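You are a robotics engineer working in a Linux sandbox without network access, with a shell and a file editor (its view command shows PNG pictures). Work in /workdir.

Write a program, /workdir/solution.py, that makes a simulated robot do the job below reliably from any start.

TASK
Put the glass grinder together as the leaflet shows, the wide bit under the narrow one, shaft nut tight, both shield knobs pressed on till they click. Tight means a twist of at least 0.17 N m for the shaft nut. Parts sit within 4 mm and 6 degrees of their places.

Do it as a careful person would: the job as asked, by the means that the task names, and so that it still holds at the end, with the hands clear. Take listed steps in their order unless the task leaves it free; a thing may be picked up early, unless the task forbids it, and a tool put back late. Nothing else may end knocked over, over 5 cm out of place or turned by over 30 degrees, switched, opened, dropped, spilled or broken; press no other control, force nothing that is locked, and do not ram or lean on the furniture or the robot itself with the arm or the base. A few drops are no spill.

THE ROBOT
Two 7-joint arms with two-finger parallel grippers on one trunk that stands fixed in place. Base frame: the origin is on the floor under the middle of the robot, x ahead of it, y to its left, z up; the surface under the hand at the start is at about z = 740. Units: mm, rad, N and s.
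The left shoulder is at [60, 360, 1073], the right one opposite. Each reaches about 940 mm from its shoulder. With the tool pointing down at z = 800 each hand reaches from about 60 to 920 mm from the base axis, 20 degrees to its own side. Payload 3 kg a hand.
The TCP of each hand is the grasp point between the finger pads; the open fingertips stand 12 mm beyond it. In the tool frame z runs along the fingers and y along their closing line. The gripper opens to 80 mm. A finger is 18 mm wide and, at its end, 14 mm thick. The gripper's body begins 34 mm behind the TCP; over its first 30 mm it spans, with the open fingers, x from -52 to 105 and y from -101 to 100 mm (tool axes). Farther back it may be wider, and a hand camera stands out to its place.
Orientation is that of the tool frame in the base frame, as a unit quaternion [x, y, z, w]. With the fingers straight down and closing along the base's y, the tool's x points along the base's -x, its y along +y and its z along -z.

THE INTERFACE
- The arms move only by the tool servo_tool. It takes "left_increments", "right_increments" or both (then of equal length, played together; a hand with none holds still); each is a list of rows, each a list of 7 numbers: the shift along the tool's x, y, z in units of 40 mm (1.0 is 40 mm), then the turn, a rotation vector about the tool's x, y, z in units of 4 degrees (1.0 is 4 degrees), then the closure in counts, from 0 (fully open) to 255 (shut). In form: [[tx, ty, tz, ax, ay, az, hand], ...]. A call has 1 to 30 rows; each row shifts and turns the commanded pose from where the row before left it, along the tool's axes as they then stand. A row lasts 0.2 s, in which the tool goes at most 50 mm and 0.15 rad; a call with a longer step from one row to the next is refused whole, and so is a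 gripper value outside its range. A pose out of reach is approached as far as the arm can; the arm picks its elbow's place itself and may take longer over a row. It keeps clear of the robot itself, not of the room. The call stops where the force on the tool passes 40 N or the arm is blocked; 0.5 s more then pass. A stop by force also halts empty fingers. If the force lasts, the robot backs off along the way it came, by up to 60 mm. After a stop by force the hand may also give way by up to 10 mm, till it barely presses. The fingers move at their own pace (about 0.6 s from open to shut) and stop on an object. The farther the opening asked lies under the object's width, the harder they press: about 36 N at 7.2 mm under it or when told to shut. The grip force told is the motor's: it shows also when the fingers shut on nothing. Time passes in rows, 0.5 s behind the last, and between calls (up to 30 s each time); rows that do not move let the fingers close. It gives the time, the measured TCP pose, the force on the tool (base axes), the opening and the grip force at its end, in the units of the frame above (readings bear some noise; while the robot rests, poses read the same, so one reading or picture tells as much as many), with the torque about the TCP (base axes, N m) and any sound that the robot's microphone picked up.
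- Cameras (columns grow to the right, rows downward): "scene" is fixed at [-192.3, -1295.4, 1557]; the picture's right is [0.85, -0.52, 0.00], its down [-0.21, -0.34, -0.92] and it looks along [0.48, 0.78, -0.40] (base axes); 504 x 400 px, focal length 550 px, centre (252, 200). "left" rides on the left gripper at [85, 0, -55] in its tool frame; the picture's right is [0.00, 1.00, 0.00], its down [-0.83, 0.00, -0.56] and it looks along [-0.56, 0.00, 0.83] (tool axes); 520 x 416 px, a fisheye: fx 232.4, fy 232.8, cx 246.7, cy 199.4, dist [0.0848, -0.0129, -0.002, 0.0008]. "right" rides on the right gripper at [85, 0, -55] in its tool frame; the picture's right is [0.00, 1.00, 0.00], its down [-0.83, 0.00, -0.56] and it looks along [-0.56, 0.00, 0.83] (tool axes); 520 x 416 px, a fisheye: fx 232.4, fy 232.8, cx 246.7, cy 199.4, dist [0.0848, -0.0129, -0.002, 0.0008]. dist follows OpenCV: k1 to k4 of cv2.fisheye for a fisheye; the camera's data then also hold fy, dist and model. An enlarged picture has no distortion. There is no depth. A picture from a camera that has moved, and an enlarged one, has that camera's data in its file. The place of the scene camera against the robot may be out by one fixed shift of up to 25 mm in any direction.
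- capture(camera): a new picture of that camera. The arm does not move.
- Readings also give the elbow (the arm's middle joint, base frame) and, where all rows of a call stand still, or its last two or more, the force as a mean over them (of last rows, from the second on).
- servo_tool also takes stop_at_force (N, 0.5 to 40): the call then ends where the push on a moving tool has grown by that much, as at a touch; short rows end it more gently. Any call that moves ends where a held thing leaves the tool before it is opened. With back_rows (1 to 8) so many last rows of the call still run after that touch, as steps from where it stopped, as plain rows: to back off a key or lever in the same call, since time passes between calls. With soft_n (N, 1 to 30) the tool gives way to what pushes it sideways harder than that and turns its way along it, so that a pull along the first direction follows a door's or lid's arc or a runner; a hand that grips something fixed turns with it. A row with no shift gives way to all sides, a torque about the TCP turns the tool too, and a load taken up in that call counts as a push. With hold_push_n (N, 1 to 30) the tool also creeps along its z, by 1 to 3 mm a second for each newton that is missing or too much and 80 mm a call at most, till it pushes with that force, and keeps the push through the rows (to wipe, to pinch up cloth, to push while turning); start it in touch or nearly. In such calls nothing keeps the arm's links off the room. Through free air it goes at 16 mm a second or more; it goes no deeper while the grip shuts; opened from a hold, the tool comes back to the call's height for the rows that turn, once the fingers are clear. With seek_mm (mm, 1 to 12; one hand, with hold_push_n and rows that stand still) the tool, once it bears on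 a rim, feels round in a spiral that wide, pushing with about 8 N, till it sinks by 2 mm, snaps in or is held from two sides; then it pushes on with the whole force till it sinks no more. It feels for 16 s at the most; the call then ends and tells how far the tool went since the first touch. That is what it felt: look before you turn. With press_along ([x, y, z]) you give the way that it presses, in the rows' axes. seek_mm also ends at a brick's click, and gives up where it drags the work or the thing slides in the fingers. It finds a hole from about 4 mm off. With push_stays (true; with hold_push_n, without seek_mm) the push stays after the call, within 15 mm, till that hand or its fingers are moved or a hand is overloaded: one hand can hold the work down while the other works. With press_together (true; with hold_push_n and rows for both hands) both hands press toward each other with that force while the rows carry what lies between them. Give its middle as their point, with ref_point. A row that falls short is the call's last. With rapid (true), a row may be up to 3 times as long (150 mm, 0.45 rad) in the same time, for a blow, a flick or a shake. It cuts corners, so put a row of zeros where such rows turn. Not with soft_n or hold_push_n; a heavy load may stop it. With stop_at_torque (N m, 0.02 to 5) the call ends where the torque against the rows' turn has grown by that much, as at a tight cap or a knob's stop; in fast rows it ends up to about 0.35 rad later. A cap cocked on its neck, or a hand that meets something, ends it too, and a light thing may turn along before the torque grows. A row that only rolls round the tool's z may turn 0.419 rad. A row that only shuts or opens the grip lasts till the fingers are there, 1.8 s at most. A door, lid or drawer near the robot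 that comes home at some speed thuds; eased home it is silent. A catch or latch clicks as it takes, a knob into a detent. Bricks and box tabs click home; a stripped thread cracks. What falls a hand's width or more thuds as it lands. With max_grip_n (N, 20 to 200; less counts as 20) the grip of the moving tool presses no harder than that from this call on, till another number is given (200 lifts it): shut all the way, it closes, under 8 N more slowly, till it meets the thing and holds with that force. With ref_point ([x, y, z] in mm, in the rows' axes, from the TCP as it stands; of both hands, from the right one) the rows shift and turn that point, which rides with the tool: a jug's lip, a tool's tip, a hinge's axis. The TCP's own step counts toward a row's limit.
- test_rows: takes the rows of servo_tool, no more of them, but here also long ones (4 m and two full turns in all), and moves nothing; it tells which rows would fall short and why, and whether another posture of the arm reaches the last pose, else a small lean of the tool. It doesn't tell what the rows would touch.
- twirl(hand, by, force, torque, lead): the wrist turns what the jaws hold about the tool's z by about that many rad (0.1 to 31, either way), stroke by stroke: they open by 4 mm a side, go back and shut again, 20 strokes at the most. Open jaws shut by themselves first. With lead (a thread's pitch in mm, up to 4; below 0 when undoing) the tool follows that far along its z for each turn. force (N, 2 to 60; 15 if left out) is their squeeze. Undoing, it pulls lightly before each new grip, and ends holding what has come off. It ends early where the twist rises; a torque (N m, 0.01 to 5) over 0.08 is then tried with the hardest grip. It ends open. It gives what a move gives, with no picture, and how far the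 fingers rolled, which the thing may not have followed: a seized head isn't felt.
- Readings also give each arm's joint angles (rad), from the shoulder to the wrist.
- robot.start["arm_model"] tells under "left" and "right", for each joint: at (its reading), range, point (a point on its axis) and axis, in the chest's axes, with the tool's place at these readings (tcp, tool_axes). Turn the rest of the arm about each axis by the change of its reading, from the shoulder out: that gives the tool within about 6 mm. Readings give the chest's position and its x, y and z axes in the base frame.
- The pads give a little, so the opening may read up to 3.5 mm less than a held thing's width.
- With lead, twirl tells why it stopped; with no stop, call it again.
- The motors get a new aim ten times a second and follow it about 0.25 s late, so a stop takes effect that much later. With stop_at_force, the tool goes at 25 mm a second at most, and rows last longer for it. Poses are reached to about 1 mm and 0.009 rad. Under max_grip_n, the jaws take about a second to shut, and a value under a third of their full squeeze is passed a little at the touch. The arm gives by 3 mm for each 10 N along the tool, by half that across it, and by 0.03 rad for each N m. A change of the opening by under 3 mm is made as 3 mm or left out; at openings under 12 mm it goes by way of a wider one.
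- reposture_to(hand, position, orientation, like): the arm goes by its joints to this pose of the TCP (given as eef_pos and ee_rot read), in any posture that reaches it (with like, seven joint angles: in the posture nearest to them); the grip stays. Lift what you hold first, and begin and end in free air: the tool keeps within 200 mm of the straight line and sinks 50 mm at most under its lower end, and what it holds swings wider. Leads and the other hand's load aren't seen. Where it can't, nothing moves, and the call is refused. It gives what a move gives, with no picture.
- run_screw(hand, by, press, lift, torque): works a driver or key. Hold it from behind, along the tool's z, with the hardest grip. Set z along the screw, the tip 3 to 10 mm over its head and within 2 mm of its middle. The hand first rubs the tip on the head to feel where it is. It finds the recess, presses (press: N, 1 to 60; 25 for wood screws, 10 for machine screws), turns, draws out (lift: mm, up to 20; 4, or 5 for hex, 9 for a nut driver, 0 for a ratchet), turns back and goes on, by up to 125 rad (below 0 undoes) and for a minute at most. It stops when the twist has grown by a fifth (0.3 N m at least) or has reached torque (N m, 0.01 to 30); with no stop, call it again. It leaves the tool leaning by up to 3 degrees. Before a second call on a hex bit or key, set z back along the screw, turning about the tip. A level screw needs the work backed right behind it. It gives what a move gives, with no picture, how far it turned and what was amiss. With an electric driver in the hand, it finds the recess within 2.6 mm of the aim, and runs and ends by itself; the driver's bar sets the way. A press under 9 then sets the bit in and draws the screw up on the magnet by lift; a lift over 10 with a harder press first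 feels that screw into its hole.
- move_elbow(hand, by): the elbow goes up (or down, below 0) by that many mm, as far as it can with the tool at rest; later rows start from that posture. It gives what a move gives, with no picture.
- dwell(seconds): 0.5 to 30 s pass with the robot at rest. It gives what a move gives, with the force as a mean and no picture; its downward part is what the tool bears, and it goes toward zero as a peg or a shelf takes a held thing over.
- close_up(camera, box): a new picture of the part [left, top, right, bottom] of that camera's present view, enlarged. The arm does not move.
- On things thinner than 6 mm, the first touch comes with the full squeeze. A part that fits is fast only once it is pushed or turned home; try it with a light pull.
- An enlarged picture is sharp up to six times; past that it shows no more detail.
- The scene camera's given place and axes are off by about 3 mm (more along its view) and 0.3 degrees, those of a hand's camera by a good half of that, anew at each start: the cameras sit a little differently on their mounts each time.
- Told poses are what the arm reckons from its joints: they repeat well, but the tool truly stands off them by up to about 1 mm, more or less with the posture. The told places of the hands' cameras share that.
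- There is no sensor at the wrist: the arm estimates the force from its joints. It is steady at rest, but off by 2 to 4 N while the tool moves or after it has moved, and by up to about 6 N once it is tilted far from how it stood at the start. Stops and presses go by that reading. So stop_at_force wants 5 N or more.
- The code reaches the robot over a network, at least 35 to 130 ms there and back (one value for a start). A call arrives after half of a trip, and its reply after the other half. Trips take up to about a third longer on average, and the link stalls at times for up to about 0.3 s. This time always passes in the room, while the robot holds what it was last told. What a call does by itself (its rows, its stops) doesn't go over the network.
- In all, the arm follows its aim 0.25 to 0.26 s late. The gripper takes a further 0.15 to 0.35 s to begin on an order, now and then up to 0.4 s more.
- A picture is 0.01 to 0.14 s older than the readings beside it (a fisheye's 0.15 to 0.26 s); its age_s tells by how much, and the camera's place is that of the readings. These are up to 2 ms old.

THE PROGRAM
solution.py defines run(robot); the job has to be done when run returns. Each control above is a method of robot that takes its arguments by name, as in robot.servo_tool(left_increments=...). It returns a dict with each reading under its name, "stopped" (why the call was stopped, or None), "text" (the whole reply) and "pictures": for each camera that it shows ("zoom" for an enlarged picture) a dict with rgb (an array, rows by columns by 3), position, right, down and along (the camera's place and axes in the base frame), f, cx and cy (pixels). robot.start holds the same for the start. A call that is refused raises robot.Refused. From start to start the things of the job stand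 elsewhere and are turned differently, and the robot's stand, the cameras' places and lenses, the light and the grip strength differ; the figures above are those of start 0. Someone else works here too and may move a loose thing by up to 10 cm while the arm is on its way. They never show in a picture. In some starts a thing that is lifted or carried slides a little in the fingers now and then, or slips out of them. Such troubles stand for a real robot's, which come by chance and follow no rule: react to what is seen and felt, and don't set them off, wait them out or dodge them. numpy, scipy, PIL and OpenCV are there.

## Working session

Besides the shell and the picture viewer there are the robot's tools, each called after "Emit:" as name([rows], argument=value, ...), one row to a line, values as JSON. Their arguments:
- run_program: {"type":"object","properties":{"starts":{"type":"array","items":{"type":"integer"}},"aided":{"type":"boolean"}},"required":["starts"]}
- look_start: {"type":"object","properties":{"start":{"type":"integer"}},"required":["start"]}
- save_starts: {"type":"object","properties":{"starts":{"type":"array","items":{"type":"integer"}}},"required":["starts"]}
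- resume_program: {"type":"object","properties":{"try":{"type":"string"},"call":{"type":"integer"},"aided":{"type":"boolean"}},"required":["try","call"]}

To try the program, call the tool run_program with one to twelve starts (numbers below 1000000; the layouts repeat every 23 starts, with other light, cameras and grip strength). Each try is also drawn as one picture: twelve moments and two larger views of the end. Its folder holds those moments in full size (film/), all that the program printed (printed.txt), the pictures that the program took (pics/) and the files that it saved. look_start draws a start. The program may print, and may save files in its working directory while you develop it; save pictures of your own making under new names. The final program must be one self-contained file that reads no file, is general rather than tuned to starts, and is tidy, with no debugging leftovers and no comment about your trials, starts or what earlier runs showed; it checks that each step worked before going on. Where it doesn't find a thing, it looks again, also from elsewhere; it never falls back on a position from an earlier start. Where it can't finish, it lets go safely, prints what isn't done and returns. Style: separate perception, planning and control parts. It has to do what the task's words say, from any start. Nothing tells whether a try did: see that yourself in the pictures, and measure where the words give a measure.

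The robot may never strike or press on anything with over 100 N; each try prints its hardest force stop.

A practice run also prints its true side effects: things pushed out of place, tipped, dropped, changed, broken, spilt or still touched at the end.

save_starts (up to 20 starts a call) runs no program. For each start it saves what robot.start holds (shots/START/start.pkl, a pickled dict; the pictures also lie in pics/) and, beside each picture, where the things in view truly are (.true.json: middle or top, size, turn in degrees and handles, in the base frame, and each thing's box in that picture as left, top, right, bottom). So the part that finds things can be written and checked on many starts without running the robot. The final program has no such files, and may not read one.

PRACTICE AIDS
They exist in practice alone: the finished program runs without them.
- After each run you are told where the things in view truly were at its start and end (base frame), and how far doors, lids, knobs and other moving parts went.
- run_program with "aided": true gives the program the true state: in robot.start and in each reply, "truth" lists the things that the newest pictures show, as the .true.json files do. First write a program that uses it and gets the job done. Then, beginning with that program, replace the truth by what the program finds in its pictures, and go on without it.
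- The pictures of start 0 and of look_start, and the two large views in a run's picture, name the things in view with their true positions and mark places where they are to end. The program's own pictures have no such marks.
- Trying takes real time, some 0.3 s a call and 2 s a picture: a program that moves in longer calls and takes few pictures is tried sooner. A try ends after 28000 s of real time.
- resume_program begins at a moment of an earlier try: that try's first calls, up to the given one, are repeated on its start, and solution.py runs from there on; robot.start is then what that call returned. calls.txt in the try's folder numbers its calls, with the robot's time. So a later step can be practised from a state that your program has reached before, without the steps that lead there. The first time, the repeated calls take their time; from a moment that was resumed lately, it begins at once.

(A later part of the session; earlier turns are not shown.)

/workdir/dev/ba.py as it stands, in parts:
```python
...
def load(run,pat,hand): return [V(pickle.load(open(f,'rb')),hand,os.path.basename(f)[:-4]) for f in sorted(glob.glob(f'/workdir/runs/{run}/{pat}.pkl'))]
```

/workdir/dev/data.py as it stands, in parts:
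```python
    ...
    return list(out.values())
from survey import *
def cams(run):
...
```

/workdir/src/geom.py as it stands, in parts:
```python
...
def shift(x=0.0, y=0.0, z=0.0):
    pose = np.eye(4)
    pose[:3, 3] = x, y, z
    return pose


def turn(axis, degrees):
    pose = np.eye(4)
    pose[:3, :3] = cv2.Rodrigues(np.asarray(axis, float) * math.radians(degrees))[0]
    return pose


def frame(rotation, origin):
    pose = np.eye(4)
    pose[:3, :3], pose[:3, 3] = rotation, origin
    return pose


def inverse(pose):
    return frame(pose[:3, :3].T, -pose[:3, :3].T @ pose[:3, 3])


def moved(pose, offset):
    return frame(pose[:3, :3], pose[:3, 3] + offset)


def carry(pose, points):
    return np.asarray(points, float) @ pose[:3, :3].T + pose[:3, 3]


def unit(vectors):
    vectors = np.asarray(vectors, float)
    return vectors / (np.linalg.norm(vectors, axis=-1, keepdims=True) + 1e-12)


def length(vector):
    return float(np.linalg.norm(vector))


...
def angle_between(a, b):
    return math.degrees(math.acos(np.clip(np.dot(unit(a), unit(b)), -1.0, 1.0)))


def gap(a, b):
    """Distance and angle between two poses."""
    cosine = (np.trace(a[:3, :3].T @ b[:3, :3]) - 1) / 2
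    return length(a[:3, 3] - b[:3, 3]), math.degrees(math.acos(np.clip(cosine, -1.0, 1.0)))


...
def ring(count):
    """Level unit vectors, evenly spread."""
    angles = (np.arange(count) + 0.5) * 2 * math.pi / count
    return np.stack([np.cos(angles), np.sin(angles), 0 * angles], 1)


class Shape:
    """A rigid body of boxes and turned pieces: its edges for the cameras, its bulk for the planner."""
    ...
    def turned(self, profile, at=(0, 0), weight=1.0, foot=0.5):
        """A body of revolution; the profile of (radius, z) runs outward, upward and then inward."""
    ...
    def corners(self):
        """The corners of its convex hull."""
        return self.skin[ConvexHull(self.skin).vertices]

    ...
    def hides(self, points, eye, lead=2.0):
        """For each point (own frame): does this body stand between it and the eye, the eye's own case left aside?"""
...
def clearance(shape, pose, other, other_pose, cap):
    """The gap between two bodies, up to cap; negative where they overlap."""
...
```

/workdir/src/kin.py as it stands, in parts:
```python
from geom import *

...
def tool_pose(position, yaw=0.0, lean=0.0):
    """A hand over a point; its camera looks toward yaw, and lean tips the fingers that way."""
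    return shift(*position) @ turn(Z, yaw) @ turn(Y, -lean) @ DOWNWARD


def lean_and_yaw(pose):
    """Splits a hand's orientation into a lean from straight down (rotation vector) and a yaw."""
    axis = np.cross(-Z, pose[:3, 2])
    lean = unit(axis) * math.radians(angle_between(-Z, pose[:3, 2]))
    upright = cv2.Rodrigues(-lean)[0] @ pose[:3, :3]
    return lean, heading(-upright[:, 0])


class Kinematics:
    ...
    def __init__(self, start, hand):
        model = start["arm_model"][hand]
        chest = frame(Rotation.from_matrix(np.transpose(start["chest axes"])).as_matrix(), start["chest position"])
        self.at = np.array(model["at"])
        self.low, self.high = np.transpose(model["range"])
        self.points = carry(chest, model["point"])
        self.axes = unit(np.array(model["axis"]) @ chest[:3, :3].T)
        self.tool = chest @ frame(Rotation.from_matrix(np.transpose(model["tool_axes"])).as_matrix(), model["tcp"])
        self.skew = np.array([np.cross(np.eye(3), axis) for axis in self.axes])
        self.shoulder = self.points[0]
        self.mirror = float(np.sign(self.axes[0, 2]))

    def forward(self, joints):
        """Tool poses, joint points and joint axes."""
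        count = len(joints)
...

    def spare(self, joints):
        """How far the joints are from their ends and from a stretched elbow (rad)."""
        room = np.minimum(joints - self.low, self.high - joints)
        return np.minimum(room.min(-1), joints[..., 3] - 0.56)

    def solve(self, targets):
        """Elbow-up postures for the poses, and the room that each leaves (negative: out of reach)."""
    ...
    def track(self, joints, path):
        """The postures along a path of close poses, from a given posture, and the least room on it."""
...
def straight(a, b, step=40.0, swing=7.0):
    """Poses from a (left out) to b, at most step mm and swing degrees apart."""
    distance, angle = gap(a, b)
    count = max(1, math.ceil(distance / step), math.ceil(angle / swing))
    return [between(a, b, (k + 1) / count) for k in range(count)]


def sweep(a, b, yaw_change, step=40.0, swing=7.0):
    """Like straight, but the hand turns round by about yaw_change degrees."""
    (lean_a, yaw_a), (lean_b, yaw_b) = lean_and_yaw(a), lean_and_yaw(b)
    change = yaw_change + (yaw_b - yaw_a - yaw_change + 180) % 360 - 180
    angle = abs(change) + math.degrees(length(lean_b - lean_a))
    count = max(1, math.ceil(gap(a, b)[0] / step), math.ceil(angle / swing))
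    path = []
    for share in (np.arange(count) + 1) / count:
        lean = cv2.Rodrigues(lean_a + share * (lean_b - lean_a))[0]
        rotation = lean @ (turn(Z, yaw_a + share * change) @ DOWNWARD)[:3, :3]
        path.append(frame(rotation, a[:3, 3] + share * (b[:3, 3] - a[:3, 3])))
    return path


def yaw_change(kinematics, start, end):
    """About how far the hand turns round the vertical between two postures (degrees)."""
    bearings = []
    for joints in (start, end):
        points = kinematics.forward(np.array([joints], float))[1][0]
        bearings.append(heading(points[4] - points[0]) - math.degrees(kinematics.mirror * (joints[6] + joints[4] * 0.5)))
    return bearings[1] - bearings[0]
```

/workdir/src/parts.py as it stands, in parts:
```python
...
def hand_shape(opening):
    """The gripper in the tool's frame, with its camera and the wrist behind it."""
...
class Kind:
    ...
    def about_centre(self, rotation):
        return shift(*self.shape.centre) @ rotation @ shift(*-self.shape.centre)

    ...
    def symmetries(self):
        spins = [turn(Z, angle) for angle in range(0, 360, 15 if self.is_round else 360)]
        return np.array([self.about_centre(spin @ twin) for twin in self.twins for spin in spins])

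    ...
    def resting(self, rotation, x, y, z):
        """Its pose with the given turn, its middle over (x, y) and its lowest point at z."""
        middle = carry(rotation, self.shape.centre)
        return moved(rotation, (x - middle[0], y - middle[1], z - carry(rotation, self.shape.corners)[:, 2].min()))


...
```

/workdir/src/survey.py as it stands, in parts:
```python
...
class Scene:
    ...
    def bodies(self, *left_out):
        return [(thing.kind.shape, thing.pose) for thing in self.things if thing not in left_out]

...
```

```bash
cd /workdir; python3 - <<'E'
import re
s=open('src/kin.py').read()
s=s.replace('from geom import *','from survey import *')
s=s[:s.index('def yaw_change')].rstrip()+'\n'
s=s.replace('''        self.mirror = float(np.sign(self.axes[0, 2]))
''','''        self.mirror = float(np.sign(self.axes[0, 2]))
        wrist = carry(inverse(self.tool), self.points[5])
        self.wrist_depth, self.wrist_offset = -wrist[2], length(wrist[:2])
''')
s=s.replace('''    def spare(self, joints):''','''    def stretch(self, tools):
        """How far from the shoulder the wrist has to be at least for each pose."""
        way = tools[..., :3, 3] - self.wrist_depth * tools[..., :3, 2] - self.shoulder
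        along = (way * tools[..., :3, 2]).sum(-1)
        return np.hypot(along, np.sqrt(np.maximum((way ** 2).sum(-1) - along ** 2, 0)) - self.wrist_offset)

    def links(self, joints):
        """The middles of balls that fill the forearm and the wrist."""
        _, (points,), (axes,) = self.forward(np.array([joints], float))
        elbow, wrist, bulge = points[3], points[5], 68 * axes[5]
        return np.array([*np.linspace(elbow, wrist, 5), wrist + bulge, wrist - bulge, points[6] + 0.0])

    def spare(self, joints):''')
s=s.replace('points[6] + 0.0','points[6]')
s=s.replace('''        room = np.minimum(joints - self.low, self.high - joints)
        return np.minimum(room.min(-1), joints[..., 3] - 0.56)
''','''        room = np.minimum(joints - self.low, self.high - joints)
        return np.minimum(room.min(-1), 1.5 * (joints[..., 3] - 0.56))
''')
s=s.replace('''def sweep(a, b, yaw_change, step=40.0, swing=7.0):
    """Like straight, but the hand turns round by about yaw_change degrees."""
    (lean_a, yaw_a), (lean_b, yaw_b) = lean_and_yaw(a), lean_and_yaw(b)
    change = yaw_change + (yaw_b - yaw_a - yaw_change + 180) % 360 - 180
''','''def sweep(a, b, long_way, step=40.0, swing=7.0):
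    """Like straight, but the hand's lean and its yaw change apart, the yaw the short or the long way round."""
    (lean_a, yaw_a), (lean_b, yaw_b) = lean_and_yaw(a), lean_and_yaw(b)
    change = (yaw_b - yaw_a + 180) % 360 - 180
    if long_way:
        change -= math.copysign(360, change)
''')
open('src/kin.py','w').write(s)
E
cat > src/space.py <<'E'
from kin import *

# ======================================================================
# PLANNING: free space, paths and viewpoints
# ======================================================================

LINK_RADIUS = 60.0
LINK = Shape(15.0).turned([(0, -50), (LINK_RADIUS, -50), (LINK_RADIUS, 50), (0, 50)], weight=0)
FULL_STRETCH = 712.0


def parking_pose(arm):
    return tool_pose((370, 480 * arm.side, 1120))


def arm_bodies(arm, tool, joints, opening):
    return [(hand_shape(round(opening)), tool)] + [(LINK, shift(*ball)) for ball in arm.kinematics.links(joints)]


class Space:
    """Tells how much room a body or an arm has among obstacles."""

    def __init__(self, bodies):
        self.bodies = list(bodies)

    def room(self, shape, pose, cap, least=-np.inf):
        """The gap to the nearest obstacle, up to cap; it gives up once that is under least."""
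        for k, (other, other_pose) in enumerate(self.bodies):
            cap = clearance(shape, pose, other, other_pose, cap)
            if cap < least:
                self.bodies.insert(0, self.bodies.pop(k))
                break
        return cap

    def distance(self, points):
        return np.min([shape.distance(carry(inverse(pose), points)) for shape, pose in self.bodies], axis=0)

    def link_room(self, arm, joints):
        return self.distance(arm.kinematics.links(joints)).min() - LINK_RADIUS


def reach_cost(arm, tools):
    """A first price for poses of the hand by their lean and by the arm's stretch; infinite out of reach."""
    lean = np.degrees(np.arccos(np.clip(-tools[..., 2, 2], -1, 1)))
    stretch = arm.kinematics.stretch(tools)
    cost = (lean / 45) ** 2 + np.maximum(0, (stretch - FULL_STRETCH + 50) / 50) ** 2
    return np.where((stretch < FULL_STRETCH) & (lean < 100), cost, np.inf)


def joint_cost(spare):
    return np.where(spare > 0.12, 2 * np.maximum(0, 1 - spare / 0.6) ** 2, np.inf)


def raised(pose, height):
    return moved(pose, Z * max(0.0, height - pose[2, 3]))


def find_path(arm, target, space):
    """Legs of poses that take a hand and its load to a target: up, across and down; None if there are none."""
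    start = arm.pose
    shapes = [(hand_shape(round(arm.opening)), SAME)] + ([(arm.load.kind.shape, arm.hold)] if arm.load else [])

    def room(pose, cap):
        return min(space.room(shape, pose @ own, cap, cap - 1e-3) for shape, own in shapes)

    def is_free(poses, margin):
        return all(room(pose, margin) >= margin for pose in poses[len(poses) // 2::-1] + poses[len(poses) // 2 + 1:])

    def is_in_reach(poses):
        postures, spare = arm.kinematics.track(arm.joints, poses)
        return spare > 0.03 and all(space.link_room(arm, joints) > 0 for joints in postures[1::2])

    is_short = gap(start, target)[0] < 25 and gap(start, target)[1] < 15
    lowest = min(start[2, 3], target[2, 3])
    middle = np.array([470.0, 250.0 * arm.side, 1050.0])
    detours = [[]] + [[tool_pose(middle, yaw * arm.side)] for yaw in (-60, -130, 10)]
    for detour, rise in itertools.product(detours, (0, 25, 55, 90, 130, 180, 240, 310)):
        stops = [raised(start, lowest + rise), *detour, raised(target, lowest + rise)]
        up, down = straight(start, stops[0], 20), straight(stops[-1], target, 20)
        for long_ways in itertools.product((False, True), repeat=len(stops) - 1):
            across = [sweep(a, b, long_way) for a, b, long_way in zip(stops, stops[1:], long_ways)]
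            if (is_in_reach(up[1::2] + sum(across, []) + down[::-2][::-1])
                    and is_free(sum(across, []), 3 if is_short else 22) and is_free(up[1:] + down[:-1], 0)):
                return [up, *across, down]
    return None


def find_viewpoint(arms, centre, radius, space, blockers, earlier):
    """An arm and a pose from which its camera sees a ball well, and from another side than the earlier eyes."""
    probes = centre + np.vstack([ring(6) * radius * 0.5, Z * 0])
    options = []
    for arm in arms:
        for farther, lean, yaw in itertools.product((1.0, 1.4, 2.0), (-22, 0, 18), range(0, 360, 20)):
            tool = tool_pose((0, 0, 0), yaw, lean)
            camera = tool @ arm.camera.mount
            eye = centre - camera[:3, 2] * (165 + 1.1 * radius) * farther
            tool = moved(tool, eye - camera[:3, 3])
            alike = sum(max(0.0, 1 - angle_between(eye - centre, other - centre) / 55) ** 2 for other in earlier)
            distance, angle = gap(arm.pose, tool)
            cost = reach_cost(arm, tool) + 1.5 * (farther - 1) + 8 * alike + distance / 700 + angle / 300
            options.append((float(cost), arm, tool, eye))
    best = (np.inf, None, None)
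    for cost, arm, tool, eye in sorted(options, key=lambda option: option[0]):
        if cost >= best[0]:
            break
        hidden = np.zeros(len(probes), bool)
        for shape, pose in blockers:
            hidden |= shape.hides(carry(inverse(pose), probes), carry(inverse(pose), eye))
        cost += 8 * hidden.mean()
        if cost >= best[0] or space.room(hand_shape(round(arm.opening)), tool, 28, 27) < 27:
            continue
        (joints,), (spare,) = arm.kinematics.solve([tool])
        cost += joint_cost(spare)
        if cost < best[0] and space.link_room(arm, joints) > 15:
            best = (cost, arm, tool)
    return best[1:]
E
cat > src/plan.py <<'E'
from space import *

# ======================================================================
# PLANNING: grasps, and routes from where a part lies to its seat
# ======================================================================

PAD = np.array([(x, 0, z) for x in np.arange(-8.5, 9) for z in np.arange(-5.5, 12)])
PAD_WEIGHTS = np.clip((9 - np.maximum(abs(PAD[:, 0]), abs(PAD[:, 2] - 3))) / 2.5, 0, 1)
LEAST_ROOM = 1.2


@dataclass(eq=False)
class Grasp:
    """A pose of the hand in a part's frame."""
    kind: Kind
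    pose: np.ndarray
    width: float
    cost: float = 0.0

    @property
    def opening(self):
        return max(round(self.width) + 9, 13)

    @functools.cached_property
    def fits(self):
        """Does the hand, shut and open, touch the part with its pads alone?"""
        return all(clearance(hand_shape(opening), self.pose, self.kind.shape, SAME, 2.0) >= LEAST_ROOM
                   for opening in (round(self.width) + 4, self.opening))


@dataclass
class Stance:
    """An arm that holds a part somewhere."""
    arm: object
    grasp: Grasp
    tool: np.ndarray
    cost: float

    @property
    def part(self):
        return self.tool @ inverse(self.grasp.pose)


@dataclass
class Route:
    """A pick, and what follows it unless the part goes straight to its seat."""
    cost: float
    pick: Stance
    rest: Stance = None
    give: Stance = None
    take: Stance = None


def pinch_grasps(kind, pinch):
    """The grasps on one pair of faces, priced by how much of the pads bears and how far off centre."""
    half = np.maximum(pinch.half, 0.5)
    reaches = half + (1.5 if kind.is_round else 4, 6)
    ticks = [np.linspace(-reach, reach, 2 * min(math.ceil(reach / 1.5), 8) + 1) for reach in reaches]
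    places = np.array([(u, 0, v) for u, v in itertools.product(*ticks)])
    centre = carry(inverse(pinch.pose), kind.shape.centre)
    rows = []
    for angle in range(0, 360, 15):
        tool = turn(Y, angle) @ shift(0, 0, -3)
        touch = (places[:, None] + carry(tool, PAD))[..., ::2]
        weights = np.clip(half + 0.5 - abs(touch), 0, 1).prod(2) * PAD_WEIGHTS
        bearing = weights.sum(1)
        middles = (touch * weights[..., None]).sum(1) / (bearing[:, None] + 1e-9)
        rows += [(moved(tool, place), *row) for place, *row in zip(places, bearing, middles - centre[::2])]
    most = max(bearing for _, bearing, _ in rows)
    for tool, bearing, lever in rows:
        if bearing > 0.3 * most:
            aside = abs(tool[0, 3] + 3 * tool[0, 2]) / 8 if kind.is_round else 0
            cost = pinch.cost + 3 * (1 - bearing / most) ** 2 + (lever[0] / 55) ** 2 + abs(lever[1]) / 150 + aside
            yield Grasp(kind, pinch.pose @ tool, pinch.width, cost)
            yield Grasp(kind, pinch.pose @ tool @ ROUND_ABOUT, pinch.width, cost)


@functools.lru_cache(None)
def grasps_of(kind):
    """All grasps of a part that differ by more than its symmetries, the cheapest first."""
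    found = {}
    for pinch in kind.pinches:
        for grasp in pinch_grasps(kind, pinch):
            twins = np.round((kind.symmetries @ grasp.pose)[:, :3].reshape(-1, 12) * 10 + 0.013).astype(int)
            found.setdefault(tuple(twins[np.lexsort(twins.T)[0]]), grasp)
    return sorted(found.values(), key=lambda grasp: grasp.cost)


class Station:
    """The ways in which an arm can hold a part that stands in one of some like poses, worked out as needed."""

    def __init__(self, arm, space, poses, grasps, shunned=()):
        self.arm, self.space, self.grasps = arm, space, grasps
        self.tools = poses[None] @ np.array([grasp.pose for grasp in grasps])[:, None]
        lowest = (self.tools[..., 2, :3] @ hand_shape(13).corners.T).min(-1) + self.tools[..., 2, 3]
        self.costs = np.where(lowest > TABLE + LEAST_ROOM, reach_cost(arm, self.tools), np.inf)
        for tool in shunned:
            alike = (self.tools[..., :3, :3] * tool[:3, :3]).sum((2, 3)) > 2.85
            self.costs += 2.0 * (alike & (np.linalg.norm(self.tools[..., :3, 3] - tool[:3, 3], axis=2) < 15))
        self.bounds = self.costs.min(1)
        self.known = {}

    def best(self, k):
        """The cheapest stance for the k-th grasp, or None."""
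        if k not in self.known:
            self.known[k] = self._work_out(k) if self.grasps[k].fits else None
        return self.known[k]

    def _work_out(self, k):
        grasp, hand, best = self.grasps[k], hand_shape(self.grasps[k].opening), None
        near = np.flatnonzero(np.isfinite(self.costs[k]))
        if len(near) <= 4:
            near = [s for s in near if self.space.room(hand, self.tools[k, s], 2.0, LEAST_ROOM) >= LEAST_ROOM]
        if not len(near):
            return None
        tools = self.tools[k, near]
        postures, spare = self.arm.kinematics.solve(tools)
        costs = self.costs[k, near] + joint_cost(spare) + 0.1 * abs(postures[:, 6] - self.arm.joints[6])
        for s in np.argsort(costs):
            if costs[s] >= (best.cost - 0.1 if best else np.inf):
                break
            room = self.space.room(hand, tools[s], 7.0, LEAST_ROOM)
            if room < LEAST_ROOM:
                continue
            above = min(self.space.room(hand, moved(tools[s], Z * rise), 14.0, LEAST_ROOM) for rise in (12, 40))
            cost = costs[s] + (1 - room / 7) ** 2 + 2 * (1 - above / 14) ** 2
            if above >= LEAST_ROOM and cost < (best.cost if best else np.inf):
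                if self.space.link_room(self.arm, postures[s]) > 5:
                    best = Stance(self.arm, grasp, tools[s], float(cost))
        return best


def best_carry(start, end, limit=np.inf):
    """The cheapest grasp that serves at two stations: its cost and both stances, or None."""
    own = np.array([grasp.cost for grasp in start.grasps])
    bounds, best, found = own + start.bounds + end.bounds, None, 0
    for k in np.argsort(bounds):
        if bounds[k] >= limit or found == 25:
            break
        place = end.best(k)
        pick = place and own[k] + place.cost + start.bounds[k] < limit and start.best(k)
        if pick:
            found += 1
            if own[k] + pick.cost + place.cost < limit:
                limit = own[k] + pick.cost + place.cost
                best = (limit, pick, place)
    return best


def spread_out(station):
    """The numbers of a station's cheapest grasps, one for each turn and neighbourhood."""
    chosen = {}
    for k in np.argsort([grasp.cost for grasp in station.grasps] + station.bounds):
        pose = station.grasps[k].pose
        key = (*np.round(pose[:3, :3].ravel(), 2), *np.round((pose[:3, 3] + 3 * pose[:3, 2]) / 11))
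        if station.bounds[k] < 3.5 and key not in chosen and station.grasps[k].fits:
            chosen[key] = k
    return np.array(list(chosen.values()), int)


def find_meeting(giver, taker, giving, taking, space):
    """Where two hands can both hold a part, given their grasps: the cost and the part's pose, or None."""
    wrists = [carry(grasp.pose, (0, 0, -200)) for grasp in (giving, taking)]
    middle = (giving.pose[:3, 3] + taking.pose[:3, 3]) / 2
    across = unit(wrists[0] - wrists[1]) * giver.side
    ahead = unit(np.cross(across, np.cross(middle - sum(wrists) / 2, across)))
    own = inverse(frame(np.stack([np.cross(across, ahead), across, ahead], 1), middle))
    parts = np.array([shift(x, 0, z) @ turn(Z, yaw) @ turn(Y, 180 - pitch) @ own for (x, z), yaw, pitch
                      in itertools.product(((500, 980), (600, 1060)), (0, -25, 25), (-15, 10, 35, 60))])
    costs, postures = np.zeros(len(parts)), []
    for arm, grasp in ((giver, giving), (taker, taking)):
        joints, spare = arm.kinematics.solve(parts @ grasp.pose)
        costs += joint_cost(spare - 0.1) + 0.2 * reach_cost(arm, parts @ grasp.pose)
        postures.append(joints)
    for k in np.argsort(costs)[:np.isfinite(costs).sum()]:
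        hands = [(hand_shape(grasp.opening), parts[k] @ grasp.pose) for grasp in (giving, taking)]
        other = Space(arm_bodies(giver, hands[0][1], postures[0][k], giving.opening))
        if (all(space.room(*body, 30) >= 30 for body in (*hands, (giving.kind.shape, parts[k])))
                and other.link_room(taker, postures[1][k]) > 25):
            return costs[k], parts[k]
    return None


def hands_are_apart(giving, taking):
    """Can one hand come to a part, and the other leave it, along their fingers?"""
    return all(clearance(hand_shape(giving.opening), giving.pose @ shift(0, 0, -a),
                         hand_shape(taking.opening), taking.pose @ shift(0, 0, -b), 9.0) > 8.0
               for a, b in ((0, 0), (0, 25), (25, 0), (0, 60), (60, 0)))


def best_handover(start, end, space):
    """The cheapest route on which one hand picks a part and the other takes it from there, or None."""
    firsts, seconds = spread_out(start), spread_out(end)
    if not len(firsts) or not len(seconds):
        return None
    twins = start.grasps[0].kind.symmetries
    giving = np.array([start.grasps[k].pose for k in firsts])[:, None, None]
    taking = (twins[None] @ np.array([end.grasps[k].pose for k in seconds])[:, None])[None]
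    own = [np.array([station.grasps[k].cost + station.bounds[k] for k in numbers])
           for station, numbers in ((start, firsts), (end, seconds))]
    apart = [np.linalg.norm((giving - taking)[..., :3, :] @ (0, 0, depth, 1), axis=-1) for depth in (3, -50, -200)]
    costs = own[0][:, None, None] + own[1][:, None] + 2 * np.maximum(0, 1 - apart[2] / 330)
    costs = np.where((apart[0] > 27) & (apart[1] > 75) & (apart[2] > 250), costs, np.inf)
    for flat_index in np.argsort(costs, axis=None)[:min(6000, np.isfinite(costs).sum())]:
        i, j, s = np.unravel_index(flat_index, costs.shape)
        first, second = start.grasps[firsts[i]], end.grasps[seconds[j]]
        second = Grasp(second.kind, twins[s] @ second.pose, second.width)
        if start.best(firsts[i]) and end.best(seconds[j]) and hands_are_apart(first, second):
            meeting = find_meeting(start.arm, end.arm, first, second, space)
            if meeting:
                give, take = (Stance(arm, grasp, meeting[1] @ grasp.pose, 0.0)
                              for arm, grasp in ((start.arm, first), (end.arm, second)))
                return Route(costs[i, j, s] + meeting[0], start.best(firsts[i]), give=give, take=take)
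    return None


def find_free_spot(arms, space):
    """A bare place on the table that both hands reach."""
    spots = np.array([(x, y, TABLE + 8) for x in range(380, 720, 15) for y in range(-220, 221, 15)], float)
    standing = Space(body for body in space.bodies if body[0].radius < 1000)
    room = np.min([standing.distance(spots + Z * rise) - rise / 3 for rise in (0, 60, 120)], axis=0)
    far = np.max([np.linalg.norm(spots[:, :2] - arm.kinematics.shoulder[:2], axis=1) for arm in arms], axis=0)
    return spots[np.argmax(np.minimum(room, 110) - np.maximum(far - 700, 0) - far / 20)] - Z * 8


def resting_poses(kind, lie, spot):
    """All poses in which a thing can rest at a spot in a given way."""
    yaws = [0] if kind.is_round and abs(lie[2, 2]) > 0.9 else range(0, 360, 15)
    twins = kind.symmetries[::len(kind.symmetries) // len(kind.twins) // 2] if kind.is_round and len(yaws) > 1 \
        else kind.symmetries
    return np.array([kind.resting(turn(Z, yaw) @ lie, *spot) @ twin for yaw in yaws for twin in twins])


def plan_route(arms, thing, step, seat, space, shunned):
    """How to bring a thing to its seat, or nearer to it; None if no hand can pick it up to any use."""
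    kind = thing.kind
    grasps = grasps_of(kind)
    starts = [Station(arm, space, thing.pose @ kind.symmetries, grasps, shunned) for arm in arms]
    ends = [Station(arm, space, moved(seat, Z * step.drop) @ kind.symmetries, grasps) for arm in arms]
    for end in ends if step.screwed else ():
        end.bounds[[abs(grasp.pose[2, 2]) < 0.999 or length(grasp.pose[:2, 3]) > 0.1 for grasp in grasps]] = np.inf
    best = Route(np.inf, None)
    for start, end in zip(starts, ends):
        found = best_carry(start, end, best.cost)
        best = Route(*found[:2]) if found else best
    if best.cost < 6.0:
        return best
    if kind.can_be_set_down:
        spot = find_free_spot(arms, space)
        tilts = [kind.gap(kind.about_centre(lie), SAME)[1] for lie in kind.lies]
        tilt = min(angle_between((thing.pose @ twin)[:3, 2], Z) for twin in kind.twins)
        is_there = length((thing.centre - spot)[:2]) < 60
        for lie, its_tilt in sorted(zip(kind.lies, tilts), key=lambda pair: pair[1]):
            if its_tilt > tilt + (-20 if is_there else 20):
                continue
            poses, detour = resting_poses(kind, lie, spot), 2.0 + its_tilt / 15
            for start in starts:
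                found = best_carry(start, Station(start.arm, space, poses, grasps), best.cost - detour)
                best = Route(found[0] + detour, found[1], rest=found[2]) if found else best
    else:
        for start, end in zip(starts, ends[::-1]):
            route = best_handover(start, end, space)
            best = route if route and route.cost + 2.0 < best.cost else best
    return best if best.pick else None
E
```

```text
(no output)
```

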